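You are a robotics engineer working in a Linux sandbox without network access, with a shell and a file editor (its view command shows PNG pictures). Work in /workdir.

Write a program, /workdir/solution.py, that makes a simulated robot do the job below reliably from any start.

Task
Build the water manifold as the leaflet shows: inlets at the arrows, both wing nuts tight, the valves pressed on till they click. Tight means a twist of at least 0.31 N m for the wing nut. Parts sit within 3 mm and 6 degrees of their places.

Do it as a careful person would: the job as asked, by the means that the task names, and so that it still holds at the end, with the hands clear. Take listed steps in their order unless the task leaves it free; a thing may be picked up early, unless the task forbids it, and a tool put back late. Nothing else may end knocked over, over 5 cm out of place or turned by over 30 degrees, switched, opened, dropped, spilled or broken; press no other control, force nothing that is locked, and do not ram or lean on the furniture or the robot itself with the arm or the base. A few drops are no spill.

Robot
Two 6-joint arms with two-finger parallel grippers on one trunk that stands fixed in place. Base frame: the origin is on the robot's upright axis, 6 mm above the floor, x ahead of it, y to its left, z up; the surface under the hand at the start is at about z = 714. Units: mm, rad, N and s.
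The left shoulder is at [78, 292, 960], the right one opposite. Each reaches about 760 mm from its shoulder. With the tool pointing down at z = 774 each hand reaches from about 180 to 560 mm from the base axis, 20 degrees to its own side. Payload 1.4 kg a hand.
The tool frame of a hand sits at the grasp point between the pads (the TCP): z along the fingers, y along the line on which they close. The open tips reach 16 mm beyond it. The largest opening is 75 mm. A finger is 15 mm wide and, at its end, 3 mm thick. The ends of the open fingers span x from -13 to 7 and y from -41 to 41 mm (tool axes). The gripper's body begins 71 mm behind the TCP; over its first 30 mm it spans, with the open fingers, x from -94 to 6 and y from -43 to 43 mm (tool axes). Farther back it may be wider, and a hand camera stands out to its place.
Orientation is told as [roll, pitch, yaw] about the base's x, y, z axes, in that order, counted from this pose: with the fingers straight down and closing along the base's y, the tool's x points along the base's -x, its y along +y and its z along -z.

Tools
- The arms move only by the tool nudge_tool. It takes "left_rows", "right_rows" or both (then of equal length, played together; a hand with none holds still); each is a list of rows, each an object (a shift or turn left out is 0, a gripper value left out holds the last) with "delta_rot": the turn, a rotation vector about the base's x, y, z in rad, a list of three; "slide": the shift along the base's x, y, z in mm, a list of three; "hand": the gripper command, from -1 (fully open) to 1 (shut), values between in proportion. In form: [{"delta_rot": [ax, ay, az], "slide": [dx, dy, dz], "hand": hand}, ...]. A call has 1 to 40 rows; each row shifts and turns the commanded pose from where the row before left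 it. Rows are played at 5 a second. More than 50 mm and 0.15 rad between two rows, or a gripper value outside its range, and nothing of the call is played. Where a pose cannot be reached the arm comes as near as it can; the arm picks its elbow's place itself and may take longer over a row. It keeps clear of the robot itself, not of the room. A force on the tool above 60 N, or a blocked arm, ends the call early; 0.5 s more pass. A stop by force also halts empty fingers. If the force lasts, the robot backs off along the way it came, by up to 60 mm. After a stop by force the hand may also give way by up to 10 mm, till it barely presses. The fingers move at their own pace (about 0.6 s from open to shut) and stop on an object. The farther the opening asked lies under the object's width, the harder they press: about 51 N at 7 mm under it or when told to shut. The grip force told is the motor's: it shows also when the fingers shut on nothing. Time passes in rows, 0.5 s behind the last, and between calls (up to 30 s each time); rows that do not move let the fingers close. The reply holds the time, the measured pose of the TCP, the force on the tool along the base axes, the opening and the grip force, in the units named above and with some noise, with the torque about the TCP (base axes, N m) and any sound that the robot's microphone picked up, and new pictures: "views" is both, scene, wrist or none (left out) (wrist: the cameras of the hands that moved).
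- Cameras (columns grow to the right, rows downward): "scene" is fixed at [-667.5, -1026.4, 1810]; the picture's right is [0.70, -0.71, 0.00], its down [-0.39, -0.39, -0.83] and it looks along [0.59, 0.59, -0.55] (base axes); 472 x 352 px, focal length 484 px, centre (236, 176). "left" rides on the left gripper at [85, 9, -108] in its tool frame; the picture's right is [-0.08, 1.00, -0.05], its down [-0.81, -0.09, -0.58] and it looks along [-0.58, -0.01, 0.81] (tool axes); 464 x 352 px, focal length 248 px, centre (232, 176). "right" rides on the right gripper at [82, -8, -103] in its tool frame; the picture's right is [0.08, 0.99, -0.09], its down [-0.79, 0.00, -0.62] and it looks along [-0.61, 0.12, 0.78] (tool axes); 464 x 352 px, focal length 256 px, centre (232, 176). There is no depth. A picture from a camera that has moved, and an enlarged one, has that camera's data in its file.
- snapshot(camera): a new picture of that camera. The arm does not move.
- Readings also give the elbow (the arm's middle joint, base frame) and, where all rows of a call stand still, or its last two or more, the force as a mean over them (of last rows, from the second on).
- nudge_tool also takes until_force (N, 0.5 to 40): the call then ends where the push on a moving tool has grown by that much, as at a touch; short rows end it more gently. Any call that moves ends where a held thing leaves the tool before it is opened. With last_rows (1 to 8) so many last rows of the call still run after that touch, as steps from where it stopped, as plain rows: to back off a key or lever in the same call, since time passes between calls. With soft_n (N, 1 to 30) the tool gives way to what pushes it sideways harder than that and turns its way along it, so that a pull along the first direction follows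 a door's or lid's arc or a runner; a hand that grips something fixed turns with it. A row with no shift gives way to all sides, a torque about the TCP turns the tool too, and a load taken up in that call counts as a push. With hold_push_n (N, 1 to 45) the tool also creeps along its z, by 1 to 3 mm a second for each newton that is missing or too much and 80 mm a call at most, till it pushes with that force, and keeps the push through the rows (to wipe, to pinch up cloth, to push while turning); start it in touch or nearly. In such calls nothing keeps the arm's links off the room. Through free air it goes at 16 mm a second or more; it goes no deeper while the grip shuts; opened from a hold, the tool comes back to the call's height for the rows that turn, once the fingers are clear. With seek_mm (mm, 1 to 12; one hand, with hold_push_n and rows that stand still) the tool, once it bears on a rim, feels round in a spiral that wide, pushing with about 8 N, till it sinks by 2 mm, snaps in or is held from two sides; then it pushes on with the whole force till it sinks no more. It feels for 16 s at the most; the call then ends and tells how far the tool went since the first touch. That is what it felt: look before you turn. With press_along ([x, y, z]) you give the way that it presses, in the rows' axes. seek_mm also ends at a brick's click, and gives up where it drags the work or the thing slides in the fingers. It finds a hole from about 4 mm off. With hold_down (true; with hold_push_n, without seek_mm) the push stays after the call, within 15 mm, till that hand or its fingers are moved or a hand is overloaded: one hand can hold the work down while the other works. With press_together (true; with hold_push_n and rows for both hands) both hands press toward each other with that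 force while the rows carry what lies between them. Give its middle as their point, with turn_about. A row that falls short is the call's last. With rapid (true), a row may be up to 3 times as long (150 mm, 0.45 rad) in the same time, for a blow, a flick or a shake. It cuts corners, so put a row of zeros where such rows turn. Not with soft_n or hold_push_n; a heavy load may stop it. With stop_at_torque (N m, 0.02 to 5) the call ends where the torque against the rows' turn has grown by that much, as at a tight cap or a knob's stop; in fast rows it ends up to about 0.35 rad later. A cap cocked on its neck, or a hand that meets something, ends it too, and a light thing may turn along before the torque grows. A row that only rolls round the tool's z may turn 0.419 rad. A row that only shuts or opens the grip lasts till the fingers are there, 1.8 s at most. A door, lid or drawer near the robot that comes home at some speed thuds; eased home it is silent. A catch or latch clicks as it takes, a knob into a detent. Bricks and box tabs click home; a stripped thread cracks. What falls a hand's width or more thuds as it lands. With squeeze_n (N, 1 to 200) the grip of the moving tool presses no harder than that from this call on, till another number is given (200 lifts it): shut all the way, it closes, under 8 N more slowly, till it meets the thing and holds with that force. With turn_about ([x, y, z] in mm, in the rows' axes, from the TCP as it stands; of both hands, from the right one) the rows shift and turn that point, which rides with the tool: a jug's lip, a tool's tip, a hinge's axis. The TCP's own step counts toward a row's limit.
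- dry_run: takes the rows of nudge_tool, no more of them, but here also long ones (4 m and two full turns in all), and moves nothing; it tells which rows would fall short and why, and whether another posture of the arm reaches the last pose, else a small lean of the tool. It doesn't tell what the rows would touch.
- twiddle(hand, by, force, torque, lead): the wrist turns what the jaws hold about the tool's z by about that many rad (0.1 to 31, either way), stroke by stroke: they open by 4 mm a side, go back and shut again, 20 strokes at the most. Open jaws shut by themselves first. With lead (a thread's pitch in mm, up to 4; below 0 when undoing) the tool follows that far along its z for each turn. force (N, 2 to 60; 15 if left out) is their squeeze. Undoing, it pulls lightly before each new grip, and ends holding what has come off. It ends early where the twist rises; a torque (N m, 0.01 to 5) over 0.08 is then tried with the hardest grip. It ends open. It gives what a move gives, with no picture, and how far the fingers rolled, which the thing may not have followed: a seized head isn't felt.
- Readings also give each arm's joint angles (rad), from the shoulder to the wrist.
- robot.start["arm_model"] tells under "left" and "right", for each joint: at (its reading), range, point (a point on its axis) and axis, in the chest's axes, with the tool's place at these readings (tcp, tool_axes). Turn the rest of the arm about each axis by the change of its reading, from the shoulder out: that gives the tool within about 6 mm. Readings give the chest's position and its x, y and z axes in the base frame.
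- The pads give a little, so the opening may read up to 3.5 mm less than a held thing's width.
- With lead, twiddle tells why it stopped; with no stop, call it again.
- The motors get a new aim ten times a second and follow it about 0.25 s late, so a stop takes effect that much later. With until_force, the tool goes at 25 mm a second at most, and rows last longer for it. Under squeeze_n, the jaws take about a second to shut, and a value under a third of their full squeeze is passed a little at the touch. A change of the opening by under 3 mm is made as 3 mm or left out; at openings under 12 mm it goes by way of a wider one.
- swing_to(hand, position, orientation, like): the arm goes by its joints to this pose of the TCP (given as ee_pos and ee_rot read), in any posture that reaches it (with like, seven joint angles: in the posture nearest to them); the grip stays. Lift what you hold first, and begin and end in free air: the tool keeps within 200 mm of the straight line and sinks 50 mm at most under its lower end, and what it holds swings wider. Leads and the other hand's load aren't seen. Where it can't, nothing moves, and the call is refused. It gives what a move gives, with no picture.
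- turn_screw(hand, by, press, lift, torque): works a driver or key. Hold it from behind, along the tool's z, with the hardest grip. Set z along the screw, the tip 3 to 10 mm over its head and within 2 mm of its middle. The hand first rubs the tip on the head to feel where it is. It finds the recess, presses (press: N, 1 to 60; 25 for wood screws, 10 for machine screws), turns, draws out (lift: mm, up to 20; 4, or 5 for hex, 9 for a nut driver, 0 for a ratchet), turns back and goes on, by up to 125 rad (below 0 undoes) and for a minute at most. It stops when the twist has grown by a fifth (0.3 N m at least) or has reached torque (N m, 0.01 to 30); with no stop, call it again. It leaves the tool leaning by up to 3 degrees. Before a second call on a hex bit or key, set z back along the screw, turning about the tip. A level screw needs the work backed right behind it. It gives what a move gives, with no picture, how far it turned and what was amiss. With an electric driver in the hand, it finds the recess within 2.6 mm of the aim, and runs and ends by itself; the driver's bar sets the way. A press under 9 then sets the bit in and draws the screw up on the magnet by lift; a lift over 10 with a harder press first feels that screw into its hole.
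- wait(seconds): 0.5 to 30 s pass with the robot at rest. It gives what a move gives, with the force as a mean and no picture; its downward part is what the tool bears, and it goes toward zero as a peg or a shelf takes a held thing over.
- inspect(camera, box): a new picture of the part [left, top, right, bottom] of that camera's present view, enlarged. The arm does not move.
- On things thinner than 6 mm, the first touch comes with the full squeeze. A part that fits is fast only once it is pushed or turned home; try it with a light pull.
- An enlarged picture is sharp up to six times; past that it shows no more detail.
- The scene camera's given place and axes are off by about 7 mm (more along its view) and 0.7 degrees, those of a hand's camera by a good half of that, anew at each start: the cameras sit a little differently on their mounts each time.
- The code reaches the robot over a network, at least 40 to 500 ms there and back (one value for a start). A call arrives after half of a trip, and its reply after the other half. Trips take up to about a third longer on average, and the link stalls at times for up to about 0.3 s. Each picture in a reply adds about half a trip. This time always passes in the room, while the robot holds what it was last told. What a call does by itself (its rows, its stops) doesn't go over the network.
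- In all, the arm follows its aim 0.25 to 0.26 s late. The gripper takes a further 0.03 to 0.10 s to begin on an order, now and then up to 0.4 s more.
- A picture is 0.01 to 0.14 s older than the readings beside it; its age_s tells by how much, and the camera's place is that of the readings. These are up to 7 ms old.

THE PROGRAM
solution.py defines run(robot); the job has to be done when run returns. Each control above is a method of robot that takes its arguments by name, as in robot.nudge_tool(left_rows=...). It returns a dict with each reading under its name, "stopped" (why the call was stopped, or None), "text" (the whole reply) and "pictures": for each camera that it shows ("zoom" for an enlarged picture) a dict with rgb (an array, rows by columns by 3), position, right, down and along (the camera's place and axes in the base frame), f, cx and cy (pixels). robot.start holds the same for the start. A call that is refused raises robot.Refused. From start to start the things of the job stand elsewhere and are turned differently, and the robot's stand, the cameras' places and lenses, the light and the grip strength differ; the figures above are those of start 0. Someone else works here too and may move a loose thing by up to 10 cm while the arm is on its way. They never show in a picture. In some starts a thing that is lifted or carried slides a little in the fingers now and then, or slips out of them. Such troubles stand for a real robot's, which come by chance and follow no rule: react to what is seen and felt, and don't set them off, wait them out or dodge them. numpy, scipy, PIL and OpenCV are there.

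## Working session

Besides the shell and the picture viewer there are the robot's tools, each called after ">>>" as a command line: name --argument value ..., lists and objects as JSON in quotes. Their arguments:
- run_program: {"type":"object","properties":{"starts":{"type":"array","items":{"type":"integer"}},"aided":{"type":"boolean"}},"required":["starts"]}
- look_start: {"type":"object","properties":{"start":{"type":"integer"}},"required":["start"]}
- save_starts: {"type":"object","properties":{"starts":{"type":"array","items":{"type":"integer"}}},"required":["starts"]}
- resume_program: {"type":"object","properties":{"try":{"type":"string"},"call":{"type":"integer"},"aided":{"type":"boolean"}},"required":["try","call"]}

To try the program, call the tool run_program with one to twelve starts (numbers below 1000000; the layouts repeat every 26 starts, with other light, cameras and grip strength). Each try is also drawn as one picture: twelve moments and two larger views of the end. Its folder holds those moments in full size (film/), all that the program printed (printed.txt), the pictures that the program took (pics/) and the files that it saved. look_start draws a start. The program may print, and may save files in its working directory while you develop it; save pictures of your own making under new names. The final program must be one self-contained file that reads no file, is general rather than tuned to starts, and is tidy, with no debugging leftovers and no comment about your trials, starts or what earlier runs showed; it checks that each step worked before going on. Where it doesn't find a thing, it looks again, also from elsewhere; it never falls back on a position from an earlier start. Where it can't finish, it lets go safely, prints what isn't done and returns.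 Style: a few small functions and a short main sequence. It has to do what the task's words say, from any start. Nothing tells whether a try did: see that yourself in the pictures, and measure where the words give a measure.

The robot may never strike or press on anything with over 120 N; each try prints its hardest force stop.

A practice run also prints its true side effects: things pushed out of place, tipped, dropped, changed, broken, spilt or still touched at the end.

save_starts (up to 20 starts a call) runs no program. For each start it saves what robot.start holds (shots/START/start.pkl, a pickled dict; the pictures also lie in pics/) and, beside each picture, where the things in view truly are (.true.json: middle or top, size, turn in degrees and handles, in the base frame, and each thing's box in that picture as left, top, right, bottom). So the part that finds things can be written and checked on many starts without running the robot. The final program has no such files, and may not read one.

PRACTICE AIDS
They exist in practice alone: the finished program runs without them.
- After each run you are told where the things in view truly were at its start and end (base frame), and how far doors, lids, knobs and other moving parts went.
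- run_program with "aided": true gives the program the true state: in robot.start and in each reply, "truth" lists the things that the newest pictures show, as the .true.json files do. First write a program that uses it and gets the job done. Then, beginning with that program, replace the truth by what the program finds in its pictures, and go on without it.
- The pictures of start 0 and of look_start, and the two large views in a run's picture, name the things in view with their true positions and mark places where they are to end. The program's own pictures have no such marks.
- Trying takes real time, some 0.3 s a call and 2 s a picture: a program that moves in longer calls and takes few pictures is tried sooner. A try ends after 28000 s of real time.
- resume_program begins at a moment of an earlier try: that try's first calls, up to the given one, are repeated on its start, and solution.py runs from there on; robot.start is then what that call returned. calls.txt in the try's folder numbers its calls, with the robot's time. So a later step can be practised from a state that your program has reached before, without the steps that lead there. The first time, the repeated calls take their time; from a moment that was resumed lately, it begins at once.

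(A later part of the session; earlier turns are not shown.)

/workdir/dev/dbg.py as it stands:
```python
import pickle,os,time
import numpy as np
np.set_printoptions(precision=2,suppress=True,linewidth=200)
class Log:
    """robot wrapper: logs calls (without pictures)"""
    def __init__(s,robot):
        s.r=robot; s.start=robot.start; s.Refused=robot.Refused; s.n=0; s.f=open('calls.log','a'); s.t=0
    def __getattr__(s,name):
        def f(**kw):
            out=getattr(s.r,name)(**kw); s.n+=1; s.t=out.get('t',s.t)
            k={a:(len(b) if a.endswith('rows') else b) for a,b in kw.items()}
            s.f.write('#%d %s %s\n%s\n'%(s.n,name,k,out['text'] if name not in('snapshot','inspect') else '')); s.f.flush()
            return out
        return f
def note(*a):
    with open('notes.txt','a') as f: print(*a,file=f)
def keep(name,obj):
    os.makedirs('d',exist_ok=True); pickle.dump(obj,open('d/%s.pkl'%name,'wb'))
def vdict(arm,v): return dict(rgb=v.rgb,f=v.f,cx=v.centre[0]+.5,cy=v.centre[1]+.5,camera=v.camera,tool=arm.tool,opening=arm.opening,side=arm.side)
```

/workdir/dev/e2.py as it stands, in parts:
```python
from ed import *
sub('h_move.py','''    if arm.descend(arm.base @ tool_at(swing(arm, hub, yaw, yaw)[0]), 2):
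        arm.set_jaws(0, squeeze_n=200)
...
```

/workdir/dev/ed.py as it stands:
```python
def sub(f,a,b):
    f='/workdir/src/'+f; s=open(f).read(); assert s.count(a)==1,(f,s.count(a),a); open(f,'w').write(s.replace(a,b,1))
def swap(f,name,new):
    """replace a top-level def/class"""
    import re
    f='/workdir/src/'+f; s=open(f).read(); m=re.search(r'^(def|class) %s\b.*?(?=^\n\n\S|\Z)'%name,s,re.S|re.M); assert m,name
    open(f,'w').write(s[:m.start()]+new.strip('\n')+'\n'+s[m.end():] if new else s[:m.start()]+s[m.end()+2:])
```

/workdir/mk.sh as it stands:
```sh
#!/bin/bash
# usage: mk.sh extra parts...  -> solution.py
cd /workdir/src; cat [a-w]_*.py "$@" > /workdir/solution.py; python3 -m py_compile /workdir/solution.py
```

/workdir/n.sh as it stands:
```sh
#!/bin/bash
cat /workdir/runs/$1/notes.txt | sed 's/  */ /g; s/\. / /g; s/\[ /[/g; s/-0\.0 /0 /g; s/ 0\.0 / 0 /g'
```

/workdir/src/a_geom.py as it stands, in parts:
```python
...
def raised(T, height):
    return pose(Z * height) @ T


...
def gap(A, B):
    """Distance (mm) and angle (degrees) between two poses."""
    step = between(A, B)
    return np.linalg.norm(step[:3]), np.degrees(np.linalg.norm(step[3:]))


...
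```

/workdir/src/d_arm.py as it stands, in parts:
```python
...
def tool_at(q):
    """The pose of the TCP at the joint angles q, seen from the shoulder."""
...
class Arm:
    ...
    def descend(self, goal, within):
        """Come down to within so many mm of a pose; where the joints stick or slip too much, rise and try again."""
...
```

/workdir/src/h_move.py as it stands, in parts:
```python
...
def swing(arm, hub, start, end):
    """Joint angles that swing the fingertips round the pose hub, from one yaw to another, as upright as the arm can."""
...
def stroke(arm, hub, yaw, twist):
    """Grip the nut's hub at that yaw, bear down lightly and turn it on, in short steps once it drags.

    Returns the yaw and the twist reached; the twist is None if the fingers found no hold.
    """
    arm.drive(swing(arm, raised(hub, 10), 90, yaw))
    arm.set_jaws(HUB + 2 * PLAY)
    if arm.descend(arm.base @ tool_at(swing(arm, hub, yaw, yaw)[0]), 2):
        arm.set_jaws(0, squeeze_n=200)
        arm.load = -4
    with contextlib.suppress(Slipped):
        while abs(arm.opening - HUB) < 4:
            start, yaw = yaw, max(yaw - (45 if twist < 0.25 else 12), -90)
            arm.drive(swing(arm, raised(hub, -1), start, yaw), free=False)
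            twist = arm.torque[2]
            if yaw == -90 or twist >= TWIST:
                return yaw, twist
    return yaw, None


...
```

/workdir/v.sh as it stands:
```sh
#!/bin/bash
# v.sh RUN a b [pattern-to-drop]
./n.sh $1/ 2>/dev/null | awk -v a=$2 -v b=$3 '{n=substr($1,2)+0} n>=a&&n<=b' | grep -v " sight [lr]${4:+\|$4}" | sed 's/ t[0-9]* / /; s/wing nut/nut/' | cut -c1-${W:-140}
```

```bash
cd /workdir && cat dev/rec.py; python3 dev/rec.py 054_start166 853-896 2>&1 | cut -c1-170 | tail -40
```

```text
import pickle,sys,glob,numpy as np
from scipy.spatial.transform import Rotation
np.set_printoptions(precision=2,suppress=True,linewidth=200)
R=pickle.load(open(glob.glob('/workdir/runs/%s'%sys.argv[1])[0]+'/d/rec.pkl','rb')); a,b=map(int,sys.argv[2].split('-'))
for r in R:
    if a<=r['n']<=b and (len(sys.argv)<4 or sys.argv[3] in str(r['o'])):
        T=r['tool']; print(r['n'],r['side'][0],' '.join('%.1f'%x for x in np.r_[T[:3,3],Rotation.from_matrix(T[:3,:3]@np.diag([-1,1,-1])).as_euler('xyz',degrees=True)]),'j7 %.2f'%r['q'][5],'F',' '.join('%.0f'%x for x in r['F']),'Mz %.2f'%r['M'][2],'' if r['ok'] else 'STOP',*r['o'].values())
853 l -3.2 98.8 82.2 -2.9 -0.0 59.6 j7 -1.43 F -1 0 0 Mz -0.03 
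856 l 0.1 95.7 87.6 -3.1 0.2 65.0 j7 -1.53 F -2 0 -2 Mz -0.07 
857 l 2.5 94.4 95.5 -3.8 0.3 65.1 j7 -1.53 F -2 2 -2 Mz -0.05 
858 l 1.5 93.8 84.5 -2.5 0.2 64.8 j7 -1.53 F -5 2 -1 Mz 0.01 
859 l -1.1 95.0 91.2 -1.9 0.2 64.8 j7 -1.53 F -7 4 -1 Mz -0.01 
860 l -2.1 96.0 77.7 -1.5 0.1 64.8 j7 -1.53 F 0 -0 -1 Mz -0.01 
862 l -1.7 95.7 87.7 -1.8 0.1 64.8 j7 -1.53 F -6 3 -0 Mz 0.02 
863 l -2.4 96.1 77.3 -1.4 0.1 64.8 j7 -1.53 F 2 -0 5 Mz -0.01 
864 l 0.5 94.5 99.2 -2.7 0.1 64.8 j7 -1.53 F -4 2 -0 Mz -0.01 
865 l -3.2 95.8 77.4 -1.4 0.4 64.8 j7 -1.53 F 5 -2 5 Mz 0.01 
867 l -4.0 96.1 76.6 -1.3 0.4 64.8 j7 -1.53 F -4 4 -1 Mz -0.01 
868 l -0.4 95.5 83.1 -3.6 0.1 60.0 j7 -1.44 F 8 -6 0 Mz 0.04 
871 l -1.9 95.3 88.7 -2.6 0.3 64.7 j7 -1.53 F 6 -4 -0 Mz -0.05 
872 l -5.4 97.2 90.3 -2.1 0.3 64.9 j7 -1.53 F 9 -5 1 Mz -0.03 
873 l 0.8 94.7 83.1 -2.5 0.2 64.8 j7 -1.53 F -8 4 -0 Mz 0.03 
874 l 0.5 94.8 91.2 -2.1 0.2 64.8 j7 -1.53 F -6 3 0 Mz 0.00 
875 l -1.1 95.7 76.9 -1.8 0.2 64.8 j7 -1.53 F 6 -4 -0 Mz -0.02 
877 l -1.4 95.7 89.7 -1.8 0.2 64.8 j7 -1.53 F -4 3 -0 Mz 0.00 
878 l -1.3 95.8 75.7 -1.7 0.2 64.8 j7 -1.53 F 2 -0 5 Mz -0.02 
879 l 1.3 94.3 98.8 -2.8 0.2 64.8 j7 -1.53 F -1 0 -0 Mz 0.01 
880 l -1.1 95.7 76.7 -1.7 0.2 64.8 j7 -1.53 F 0 1 2 Mz 0.00 
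882 l -1.4 95.8 75.9 -1.6 0.2 64.8 j7 -1.53 F -0 0 0 Mz 0.02 
883 l -2.7 96.3 83.6 -3.3 -0.1 59.8 j7 -1.44 F 8 -4 -1 Mz 0.04 
886 l 2.1 93.7 95.8 -3.9 0.3 65.1 j7 -1.54 F 1 -1 -1 Mz -0.09 
887 l 2.6 93.5 97.3 -4.0 0.3 65.1 j7 -1.54 F 4 -2 -0 Mz -0.05 
888 l 0.1 94.3 83.5 -2.4 0.3 64.9 j7 -1.53 F 2 -1 1 Mz 0.03 
889 l -1.2 95.5 91.1 -1.8 0.1 64.9 j7 -1.53 F -7 5 1 Mz -0.07 
890 l -2.7 96.0 76.5 -1.4 0.2 65.0 j7 -1.54 F 8 -5 -0 Mz -0.04 
892 l -1.2 95.0 92.5 -2.0 0.2 65.0 j7 -1.53 F -6 4 -0 Mz -0.03 
893 l -2.2 95.7 76.3 -1.4 0.2 65.0 j7 -1.54 F 1 -1 2 Mz 0.00 
894 l 2.6 93.1 104.0 -3.2 0.2 65.0 j7 -1.53 F 4 -2 1 Mz -0.02 
895 l -3.2 96.2 74.7 -1.4 0.2 65.0 j7 -1.53 F 7 -4 5 Mz -0.03 
```

```bash
cd /workdir && for s in 159 161 163 173; do echo == $s; grep -h -B1 "stroke.*None" runs/054_start$s/notes.txt | grep -v "^--" | cut -c1-80; done; grep -h "descend failed" runs/054*/notes.txt | wc -l; for s in 161:601 171:190; do n=${s#*:}; W=150 ./v.sh 054_start${s%:*} $((n-45)) $((n+3)) "sight\|plan \|wiggle" | tail -14; done
```

```text
== 159
#616 t1178 sight right [-1.6 -0.2 -1.8 -0.0 0.3 0.1]
#625 t1195 stroke 90>-90 None 4.6 z 65.0
== 161
#720 t1419 descend failed [-2.3 1.0 -1.6 0.3 0.7 -0.0]
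#720 t1419 stroke 93>93 None 31.2 z 64.4
#807 t1583 descend failed [-0.7 0.3 -3.9 0.2 0.3 -0.0]
#807 t1583 stroke 106>106 None 31.0 z 61.0
#908 t1780 descend failed [1.8 -0.6 3.6 -0.2 -0.3 0.0]
#908 t1780 stroke 96>96 None 31.0 z 60.4
== 163
#471 t1155 descend failed [-1.5 1.1 -3.8 0.2 0.3 0.1]
#471 t1155 stroke 94>94 None 30.8 z 64.4
#486 t1182 descend failed [-1.2 0.7 -3.4 0.2 0.4 0.0]
#486 t1182 stroke 94>94 None 30.8 z 64.0
#501 t1208 descend failed [-3.4 1.8 -1.6 0.5 0.9 -0.0]
#501 t1208 stroke 94>94 None 30.8 z 63.7
#829 t1988 descend failed [-1.4 -0.3 2.9 -0.1 0.4 0.0]
#829 t1988 stroke 97>97 None 31.0 z 64.8
#1005 t2404 descend failed [-0.3 0.2 3.0 0.0 -0.0 0.0]
#1005 t2404 stroke -51>-51 None 31.2 z 60.6
== 173
#472 t965 descend failed [0.3 0.5 4.2 0.1 -0.3 0.1]
#472 t965 stroke 96>96 None 31.2 z 62.6
100
#562 take nut ('left', '[3.3 0 17.3 -180.0 -20.0 179.9]', 14.8, 14.0, '[-104.8 257.6 56.2 -178.6 -21.8 -138.9]')
#564 refit nut [-108.2 256.4 41.3 0.1 2.1 42.0] d [-0.5 0.1 0.6 0.7 1.2 0.2] 0.86
#564 dest [0.0 95.2 65.0 0 0.0 75.0] -19 0.0
#567 refit nut [-5.4 97.4 113.9 -0.5 -0.1 74.1] d [0.3 0.2 -0.4 -0.4 -1.3 -0.7] 0.70
#567 dest [0.0 95.2 65.0 0 0.0 75.0] -19 0.0
#570 refit nut [-1.5 96.9 81.1 1.3 -4.2 75.7] d [0.1 0.9 0 4.2 -0.2 0.7] 0.77
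#581 lower [-0.7 -0.5 2.7 -0.1 0.4 0.2] [-6.7 3.1 2.1]
#584 refit nut [2.4 93.4 83.8 -3.1 -1.7 74.9] d [0.5 -0.2 0.3 0.5 -2.6 0.6] 0.76
#592 descend failed [-0.2 0.6 2.3 0.1 -0.3 -0.0]
#598 lower [2.2 -1.5 3.3 -0.5 -0.8 -0.2] [4.2 -0.6 3.7]
#601 refit nut [-3.1 96.3 77.4 -0.4 -0.7 75.8] d [0.1 -0.1 0.4 0.4 -2.0 0.6] 0.77
#601 insert False [-3.1 1.1 12.4 0.6 -0.6 0.8]
#604 refit nut [-6.8 100.8 110.4 -2.5 -7.0 75.0] d [-0.2 0.2 -0.1 0.7 0.7 -0.9] 0.68
#604 dest [-92.4 205.6 1.3 14.4 -4.3 79.5] 353 4.3
#153 lower [0.8 1.2 6.1 0.4 0 0.0] [-1.1 -2.9 2.7]
#156 refit red bar [-42.3 1.8 60.6 -0.4 -0.2 90.1] d [0.2 0 -0.1 0 -0.3 -0.0] 0.66
#170 lower [-1.8 1.9 4.7 0.9 0.4 0.2] [-0.9 -3.3 3.7]
#173 refit red bar [-41.4 -1.6 61.7 -0.5 -0.1 90.1] d [0.1 -0.1 -0.2 0 -0.3 0.0] 0.66
#190 lower [0.3 3.6 5.6 1.0 0 0.3] [-4.7 -3.6 1.7]
#190 insert False [0.3 2.1 5.6 1.0 0 0.3]
#193 refit red bar [-43.3 -0.6 63.2 -0.2 -0.9 90.5] d [0.1 0.3 0.6 0.6 -0.5 0.0] 0.69
#193 dest [-56.7 -403.5 5.3 33.8 9.5 -7.1] 130 7.0
```

```bash
cd /workdir && mkdir -p old/src_054 && cp src/*.py old/src_054/ && cd dev && python3 - <<'E'
from ed import *
sub('h_move.py',"""    if arm.descend(arm.base @ tool_at(swing(arm, hub, yaw, yaw)[0]), 2):
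""","""    goal = arm.base @ tool_at(swing(arm, hub, yaw, yaw)[0])
    if arm.descend(goal, 2) or gap(arm.tool, raised(goal, -3))[0] < 3:
""")
E
cd .. && cat src/a_geom.py src/c_fit.py src/e_see.py
```

```text
"""Builds the water manifold: two bars, two straps, two wing nuts and four valves, in the leaflet's order.

Every thing is located by fitting a model of its shape to the edges in the hand cameras' pictures; each sight of the
backboard also corrects the soft arms' readings. A part that can't go to its seat in one move is put down and taken
again. The main sequence is at the end of the file.
"""
import contextlib
import functools
import itertools

import cv2
import numpy as np
from scipy.spatial import ConvexHull
from scipy.spatial.transform import Rotation

X, Y, Z = np.eye(3)
rad = np.radians


class Trouble(Exception):
    """The job can't be carried on."""


class Slipped(Trouble):
    """The part has left the fingers."""


# ---------------------------------------------------------------- poses (4 x 4 matrices, mm)

def unit(v):
    return v / np.maximum(np.linalg.norm(v, axis=-1, keepdims=True), 1e-12)


def heading(v):
    return np.degrees(np.arctan2(v[1], v[0]))


def pose(position=(0, 0, 0), turn=(0, 0, 0)):
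    """A pose from a position and a rotation (vector or matrix)."""
    T, turn = np.eye(4), np.asarray(turn, float)
    T[:3, :3] = turn if turn.ndim == 2 else cv2.Rodrigues(turn)[0]
    T[:3, 3] = position
    return T


def spin(axis, degrees):
    return pose(turn=axis * rad(degrees))


def inv(T):
    return pose(-T[:3, 3] @ T[:3, :3], T[:3, :3].T)


def carry(T, points):
    return np.asarray(points, float) @ T[:3, :3].T + T[:3, 3]


def moved(T, step):
    """T shifted by step[:3] and turned about its own origin by step[3:], in the outer axes."""
    return pose(T[:3, 3] + step[:3], pose(turn=step[3:])[:3, :3] @ T[:3, :3])


def raised(T, height):
    return pose(Z * height) @ T


def between(A, B):
    """The step that moves A to B."""
    return np.r_[B[:3, 3] - A[:3, 3], Rotation.from_matrix(B[:3, :3] @ A[:3, :3].T).as_rotvec()]


def gap(A, B):
    """Distance (mm) and angle (degrees) between two poses."""
    step = between(A, B)
    return np.linalg.norm(step[:3]), np.degrees(np.linalg.norm(step[3:]))


def jacobian_of(pose_at, values):
    """The step that a pose makes for a unit change of each of the values on which it depends, in columns."""
    return np.array([between(pose_at(values), pose_at(values + step)) for step in np.eye(len(values)) / 1e5]).T * 1e5


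# ---------------------------------------------------------------- shapes made of convex solids

def box(x, y, z):
    return np.array(list(itertools.product(x, y, z)), float)


def lathe(profile, x=0, y=0, sides=24):
    """Corners of an upright round solid; profile lists (radius, z)."""
    a = (np.arange(sides) + 0.5) * 2 * np.pi / sides
    return np.vstack([np.c_[x + r * np.cos(a), y + r * np.sin(a), np.full(sides, z)] for r, z in profile])


def both(value):
    return -value, value


class Shape:
    """Convex solids, each a (material, corners) pair, with points strung along their edges."""

    def __init__(self, solids, spacing):
        self.solids, self.corners, samples = [], [corners for _, corners in solids], []
        for material, corners in solids:
            hull = ConvexHull(corners)
            planes = hull.equations[np.unique(hull.equations.round(4) + 0.0, axis=0, return_index=True)[1]]
            middle = (corners.min(0) + corners.max(0)) / 2
            self.solids.append((material, planes, middle, np.linalg.norm(corners - middle, axis=1).max()))
            for face, k in itertools.product(range(len(hull.simplices)), range(3)):
                other = hull.neighbors[face, k]
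                n1, n2 = hull.equations[face, :3], hull.equations[other, :3]
                if other > face and n1 @ n2 < 0.9999:
                    a, b = corners[np.delete(hull.simplices[face], k)]
                    count = int(np.linalg.norm(b - a) / spacing) + 1
                    samples += [np.r_[a + (b - a) * (i + 0.5) / count, unit(b - a), n1, n2] for i in range(count)]
        self.points, self.tangents, self.face1, self.face2 = np.split(np.array(samples), 4, axis=1)

    def hit(self, T, eye, rays):
        """Distance and material of the first solid on each unit ray from eye; steel may mirror what lies under it."""
        eye, rays = carry(inv(T), eye), rays @ T[:3, :3]
        depth, found = np.full(len(rays), np.inf), np.zeros(len(rays), int)
        for material, planes, middle, radius in self.solids:
            offset = middle - eye
            near = np.flatnonzero(offset @ offset - (rays @ offset) ** 2 < radius ** 2)
            slope = rays[near] @ planes[:, :3].T + 1e-12
            t = -(planes[:, :3] @ eye + planes[:, 3]) / slope
            entry = np.where(slope < 0, t, 0)
            enter, leave = entry.max(1), np.where(slope > 0, t, np.inf).min(1)
            first = (enter < leave) & (enter < depth[near])
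            near = near[first]
            depth[near], found[near] = enter[first], material
            if material == STEEL:
                normals = planes[entry[first].argmax(1), :3]
                mirrored = rays[near] - 2 * np.vecdot(rays[near], normals)[:, None] * normals
                found[near[mirrored @ T[2, :3] < 0]] = MIRROR
        return depth, found

    def clearance(self, T, points):
        """Distance of each point from the shape, below zero inside; underrated beyond edges."""
        points = carry(inv(T), points)
        out = np.full(len(points), 30.0)
        for _, planes, middle, radius in self.solids:
            near = np.flatnonzero(((points - middle) ** 2).sum(1) < (radius + 30) ** 2)
            out[near] = np.minimum(out[near], (points[near] @ planes[:, :3].T + planes[:, 3]).max(1))
        return out


# ---------------------------------------------------------------- fitting shapes to pictures

class View:
    """A picture with its camera's pose and its colour gradients."""

    def __init__(self, picture, camera):
        self.rgb, self.camera = picture["rgb"], camera
        self.f, self.centre = picture["f"], np.array([picture["cx"], picture["cy"]]) - 0.5
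        self.size = np.array(self.rgb.shape[1::-1])
        smooth = cv2.GaussianBlur(self.rgb.astype(np.float32) + 25, (0, 0), 0.8)
        self.tones = cv2.transform(np.log(smooth), TONE_AXES)
        smooth = smooth ** 2
        around = cv2.blur(cv2.blur(smooth, (21, 21)), (21, 21)) * 2
        self.slopes = [cv2.transform(cv2.Sobel(smooth, -1, dx, 1 - dx, scale=1 / 8) / around, TONE_AXES)
                       for dx in (1, 0)]

    def shrunk(self, scale, point):
        """The same view with no more than scale pixels to a mm at the point."""
        k = min(1.0, scale * carry(inv(self.camera), point)[2] / self.f)
        (cx, cy), rgb = (self.centre + 0.5) * k, cv2.resize(self.rgb, None, fx=k, fy=k, interpolation=cv2.INTER_AREA)
        return View({"rgb": rgb, "f": self.f * k, "cx": cx, "cy": cy}, self.camera)

    def project(self, points):
        local = carry(inv(self.camera), points)
        return self.centre + self.f * local[..., :2] / np.maximum(local[..., 2:], 1)

    def rays(self, pixels):
        flat = (np.asarray(pixels, float) - self.centre) / self.f
        return unit(np.concatenate([flat, np.ones_like(flat[..., :1])], -1)) @ self.camera[:3, :3].T

    def shows(self, pixels, margin=3):
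        return ((pixels > margin) & (pixels < self.size - 1 - margin)).all(-1)

    def edge_strength(self, pixels, normals, change):
        """Contrast across the normals (n, 2) at the pixels (n, k, 2), where it suits the expected change of tone."""
        gx, gy = (sample(slope, pixels) for slope in self.slopes)
        nx, ny = normals[:, None, :1], normals[:, None, 1:]
        across, along = gx * nx + gy * ny, gy * nx - gx * ny
        size = np.sqrt(np.vecdot(across, across)) + 1e-6
        suits = np.nan_to_num(np.vecdot(across, change[:, None]) / size, nan=1)
        return np.maximum(size - 0.7 * np.sqrt(np.vecdot(along, along)), 0) * np.clip((suits + 0.1) / 0.6, 0, 1)


def sample(image, pixels):
    return cv2.remap(image, pixels.astype(np.float32), None, cv2.INTER_LINEAR)


def first_hit(scene, eye, rays):
    depths, materials = zip(*[shape.hit(T, eye, rays) for shape, T in scene])
    return np.min(depths, 0), np.choose(np.argmin(depths, 0), materials)


def outline(view, shape, T, others=()):
    """Edge points of the shape that the view shows with different materials on their two sides."""
    eye, scene = view.camera[:3, 3], [(shape, T), *others]
    sight = carry(inv(T), eye) - shape.points
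    front1, front2 = (shape.face1 * sight).sum(1) > 0, (shape.face2 * sight).sum(1) > 0
    crease = front1 & front2 & ((shape.face1 * shape.face2).sum(1) < 0.8)
    index = np.flatnonzero((front1 != front2) | crease)
    index = index[view.shows(view.project(carry(T, shape.points[index])))]
    points = carry(T, shape.points[index])
    pixels, distance = view.project(points), np.linalg.norm(points - eye, axis=1)
    along = view.project(points + 0.1 * shape.tangents[index] @ T[:3, :3].T) - pixels
    normals = unit(along[:, ::-1] * [1, -1])
    depth, material = first_hit(scene, eye, view.rays(np.vstack([pixels + k * normals for k in (-1.2, 0, 1.2)])))
    depth, material = depth.reshape(3, -1), material.reshape(3, -1)
    material[np.isin(material, (STEEL, MIRROR)) & (depth > distance + 4)] = FAR_STEEL
    keep = (material[0] != material[2]) & (depth[1] > distance - 0.6) & (depth.min(0) > distance - 12)
    keep &= (material != VAGUE).all(0) & (np.linalg.norm(along, axis=1) > 0.02 * view.f / distance)
    return index[keep], pixels[keep], normals[keep], unit(TONES[material[2, keep]] - TONES[material[0, keep]])


def nearest_edges(view, pixels, normals, change, reach):
    """Offset along each normal to the most likely edge, and how far that edge can be trusted."""
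    steps = np.arange(-np.ceil(reach) - 1, np.ceil(reach) + 2)
    strength = view.edge_strength(pixels[:, None] + steps[:, None] * normals[:, None], normals, change)
    inner = strength[:, 1:-1]
    peaks = np.where((inner >= strength[:, :-2]) & (inner >= strength[:, 2:]), inner, 0)
    rows, best = np.arange(len(pixels)), np.argmax(np.sqrt(peaks) * np.exp(-0.5 * (steps[1:-1] / reach) ** 2), 1)
    a, b, c = (strength[rows, best + k] for k in range(3))
    offset = steps[best + 1] + np.clip(0.5 * (a - c) / np.minimum(a - 2 * b + c, -1e-6), -0.5, 0.5)
    return offset, np.clip((peaks[rows, best] - 0.012) / 0.05, 0, 1)


def fit(view, shape, T, others=(), spread=(10, 0.1), reaches=(8, 5, 3, 2)):
    """Refine the pose T, known within the spread (mm, rad), so that the shape's outline lies on the view's edges.

    Returns the pose, the share of the outline that met an edge, and the pose's information matrix.
    """
    start, known = T, np.diag(np.repeat(np.array(spread, float) ** -2, 3))
    for reach in reaches:
        index, pixels, normals, change = outline(view, shape, T, others)
        if not len(index):
            return T, 0.0, known
        offset, trust = nearest_edges(view, pixels, normals, change, reach)
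        for scale in (reach, reach / 2, reach / 3, reach / 3):
            error, J = edge_errors(T, view, shape.points[index], normals, (pixels * normals).sum(1) + offset)
            weight = 0.2 * trust / (1 + (error / scale) ** 2) ** 2
            information = J.T * weight @ J + known
            T = moved(T, np.linalg.solve(information, J.T * weight @ error + known @ between(T, start)))
    return T, float(np.mean(np.sqrt(trust) * (np.abs(error) < 1.2))), information


def edge_errors(T, view, points, normals, seen):
    """Pixel errors across the edges, and how a step of the pose T changes them."""
    points = carry(T, points)
    local = carry(inv(view.camera), points)
    flat = (local[:, :2] / local[:, 2:] * normals).sum(1)
    slope = np.c_[normals, -flat] * view.f / local[:, 2:] @ view.camera[:3, :3].T
    return seen - view.f * flat - normals @ view.centre, np.c_[slope, np.cross(points - T[:3, 3], slope)]


def slide(view, shape, T, reach, others=(), step=1):
    """Shift T across the view by up to reach pixels to where its outline meets most edges."""
    index, pixels, normals, change = outline(view, shape, T, others)
    if len(index) < 10:
        return T, 0.0
    every = len(index) // 300 + 1
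    shifts = np.mgrid[-reach:reach + 1:step, -reach:reach + 1:step].reshape(2, -1).T
    strength = view.edge_strength(pixels[::every, None] + shifts, normals[::every], change[::every])
    score = np.sqrt(np.minimum(strength, 0.1) / 0.1).mean(0)
    depth = carry(inv(view.camera), carry(T, shape.points[index]))[:, 2].mean()
    return pose(view.camera[:3, :2] @ shifts[score.argmax()] * depth / view.f) @ T, float(score.max())


# ---------------------------------------------------------------- finding things

PARKED = np.array([0.5, -0.45, 1.95, 1.3, 0, 0])
SIGHT = unit(np.array([0, -0.3, 1]))    # the middle of what a camera sees past the fingers, in its own axes


def patches(mask, least):
    """The middles of the mask's patches of at least so many pixels, largest first."""
    _, _, stats, middles = cv2.connectedComponentsWithStats(mask.astype(np.uint8))
    return [middles[i] for i in 1 + np.argsort(-stats[1:, 4]) if stats[i, 4] >= least]


def on_level(view, pixel, z):
    eye, ray = view.camera[:3, 3], view.rays(pixel)
    return eye + ray * (z - eye[2]) / ray[..., 2:]


def lookout(arm, target, distance, yaw=0, lean=-15):
    """Joint angles from which the camera sees the target, with the tool turned as nearly as it can as asked."""
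    turns = sorted(itertools.product(range(-120, 121, 15), range(-15, 61, 5)),
                   key=lambda t: abs(t[0] - yaw) + 3 * abs(t[1] - lean))
    tools = pose(target) @ np.array([leaning(*t) for t in turns]) @ pose(-carry(arm.mount, SIGHT * distance))
    return arm.joints(tools[np.argmax(np.minimum(arm.leeway(tools), 0.05))])


def mount_by_fingers(arm, view):
    """The camera's place on the tool as the open fingers in the view tell it, or None."""
    fingers = gripper(arm.opening, FINGER, 0)
    tool = view.camera @ inv(arm.mount)
    tool, share, _ = fit(view, fingers, slide(view, fingers, tool, 20)[0], spread=(6, 0.0001))
    return inv(tool) @ view.camera if share > 0.6 else None


def board_in(arm, view):
    """The pose of the backboard in a view, or None. Any two blue patches may be the ends of its COLD label."""
    hand, fits, eye = [(gripper(arm.opening, margin=4), arm.tool)], [], view.camera[:3, 3]
    ends = [on_level(view, pixel, 750) - eye for pixel in patches(view.tones[..., 2] > 0.45, 40)[:6]]
    for a, b in itertools.permutations(ends, 2):
        scale = 96 / np.linalg.norm(b - a)
        if 0.7 < scale < 1.4:
            guess = pose(eye + scale * (a + b) / 2, Z * np.arctan2(a[0] - b[0], b[1] - a[1])) @ pose((78, 0, -16))
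            fits.append(fit(view, BOARD[0], guess, hand, (30, 0.1), (12, 10, 8, 5, 3, 2)))
    T, share, _ = max(fits, key=lambda f: f[1], default=(None, 0, None))
    return T if share > 0.6 else None


def orient(arm, view, landmark=BOARD, things=()):
    """Correct the arm's pose and the view's by a landmark among other things. Tells whether it showed."""
    shape, true = landmark
    others = [(gripper(arm.opening, margin=2), arm.tool), *(thing for thing in things if thing[0] is not shape)]
    for reach in (0, 30):
        T, _ = slide(view, shape, true, reach, others, 2)
        T, share, information = fit(view, shape, T, others, (20, 0.05), (4 + reach / 3, 4, 3, 2))
        if share > 0.65 and merit(view, shape, T, share, others) > 40:
            arm.learn(true, T, information)
            view.camera = arm.camera
            return True
    return False


def parked(arm):
    return PARKED * [SIDES[arm.side], 1, 1, 1, 1, 1]


def find_board(arm):
    """Find the backboard, and by it and by the fingers how the arm and its camera truly stand."""
    side, mounts = SIDES[arm.side], []

    def look(*where):
        arm.move(lookout(arm, *where))
        view = arm.picture()
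        mounts.extend(mount for mount in [mount_by_fingers(arm, view)] if mount is not None)
        arm.mount[:3, 3] = np.median(mounts or [arm.mount], 0)[:3, 3]
        view.camera = arm.camera
        return view

    for x, y in ((400, 0), (480, 0), (320, 0), (420, 200), (420, -200)):
        T = board_in(arm, look((x, y, 750), 400, -30 * side, 5))
        if T is not None:
            break
    else:
        raise Trouble("the backboard was not found")
    level = pose(T[:3, 3], Z * np.arctan2(T[1, 0], T[0, 0]))
    arm.shoulder = inv(level) @ arm.shoulder
    arm.learn(np.eye(4), inv(level) @ T, np.diag(np.repeat([3, 0.02], 3) ** -2))
    for distance, yaw, lean in ((300, -30, 15), (260, -30, -10), (300, 50, 0), (280, -100, 20), (300, 0, 40)):
        orient(arm, look((0, 20 * side, 30), distance, yaw * side, lean))


def floor_at(points):
    return np.where((np.abs(points[..., :2]) < (130, 360)).all(-1), 0, TABLE)


def near_board(point, margin):
    return (np.abs(point[:2]) - margin < (90, 150)).all()


def spots(view, part, known):
    """Pixels where a patch of the part's colour lies and none of the known things accounts for it.

    Only a part that has gone astray near the backboard is looked for on it, too.
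    """
    middle = np.array([-100, 110, 150])
    usual = (cv2.medianBlur(np.clip(view.tones * 60 + middle, 0, 255).astype(np.uint8), 51) - middle) / 60
    contrast, blue = view.tones - usual, view.tones[..., 2] > 0.3
    mask = {RED: contrast[..., 1] > 0.55, BLUE: blue, STEEL: (contrast[..., 2] > 0.17) & ~blue}[part.colour]

    def upon(grounds, mask):
        pixels, left = np.argwhere(mask)[:, ::-1], np.zeros(mask.shape, np.uint8)
        free = (np.abs(on_level(view, pixels, 0)[:, :2] - (60, 0)) < (275, 570)).all(1)
        for shift in ((0, 0), (3, 0), (-3, 0), (0, 3), (0, -3)):
            free &= np.isin(first_hit(known, view.camera[:3, 3], view.rays(pixels + shift))[1], grounds)
        left[tuple(pixels[free, ::-1].T)] = 1
        return left

    if not part.astray:
        return patches(upon(WOOD, mask), 20)
    if part.colour != STEEL:
        return patches(upon((WOOD, WHITE, BLACK, BRASS, STEEL, MIRROR), mask), 20)
    edges = upon(WHITE, np.hypot(*view.slopes)[..., 0] > 0.06)
    return patches(upon(WOOD, mask) | cv2.morphologyEx(edges, cv2.MORPH_CLOSE, np.ones((9, 9))), 20)


def merit(view, shape, T, share, others):
    """How much more of the shape's outline meets edges than would by chance."""
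    return (share - 0.4) * len(outline(view, shape, T, others)[0])


def search(view, part, ray, others):
    """The pose of the part, lying about where the ray from the camera ends, that best fits the view, and its share."""
    eye, guesses = view.camera[:3, 3], []
    point = eye + ray * (10 - eye[2]) / ray[2]
    floors, reach = ((16, 50), 24) if part.astray and near_board(point, 25) else ([floor_at(point)], 10)
    scale = 7 / np.sqrt(part.size)
    coarse, fine = view.shrunk(scale, point), view.shrunk(min(2.5 * scale, 2), point)
    for floor, stance, yaw in itertools.product(floors, part.stances, np.arange(0, 360, 9 * scale)):
        mark = carry(stance, part.mark)
        T = pose(eye + ray * (floor + mark[2] - eye[2]) / ray[2] - mark) @ spin(Z, yaw) @ stance
        guesses.append(slide(coarse, part.shape, T, reach, others[:1], 2))
    best = [T for T, _ in sorted(guesses, key=lambda g: -g[1])[:16 * len(floors)]]
    for picture, reaches, count in ((coarse, (3, 2), 5), (fine, (5, 3, 2, 2), 1)):
        fits = [fit(picture, part.shape, T, others, (6, 0.25), reaches)[:2] for T in best]
        fits.sort(key=lambda f: -merit(picture, part.shape, *f, others))
        best = [T for T, _ in fits[:count]]
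    return fits[0]
```

```bash
cd /workdir && ./mk.sh && awk 'length>120' solution.py | wc -l; wc -l solution.py; grep -n "open(\|pickle\|import \|print(" solution.py; python3 -m pyflakes solution.py 2>&1 | tail -3; md5sum solution.py
```

```text
0
1613 solution.py
7:import contextlib
8:import functools
9:import itertools
11:import cv2
12:import numpy as np
13:from scipy.spatial import ConvexHull
14:from scipy.spatial.transform import Rotation
1229:    def open(self):
1237:        self.open()
1417:    hold.open()
1610:        print("The manifold is built: both wing nuts are tight and all four valves have clicked.")
1612:        print(f"Stopped: {trouble}. Not fitted:", ", ".join(part.name for part in job.parts if not part.fitted))
python3.13: No module named pyflakes
d2f86bc86f45026a4f1a39991606483b  solution.py
```

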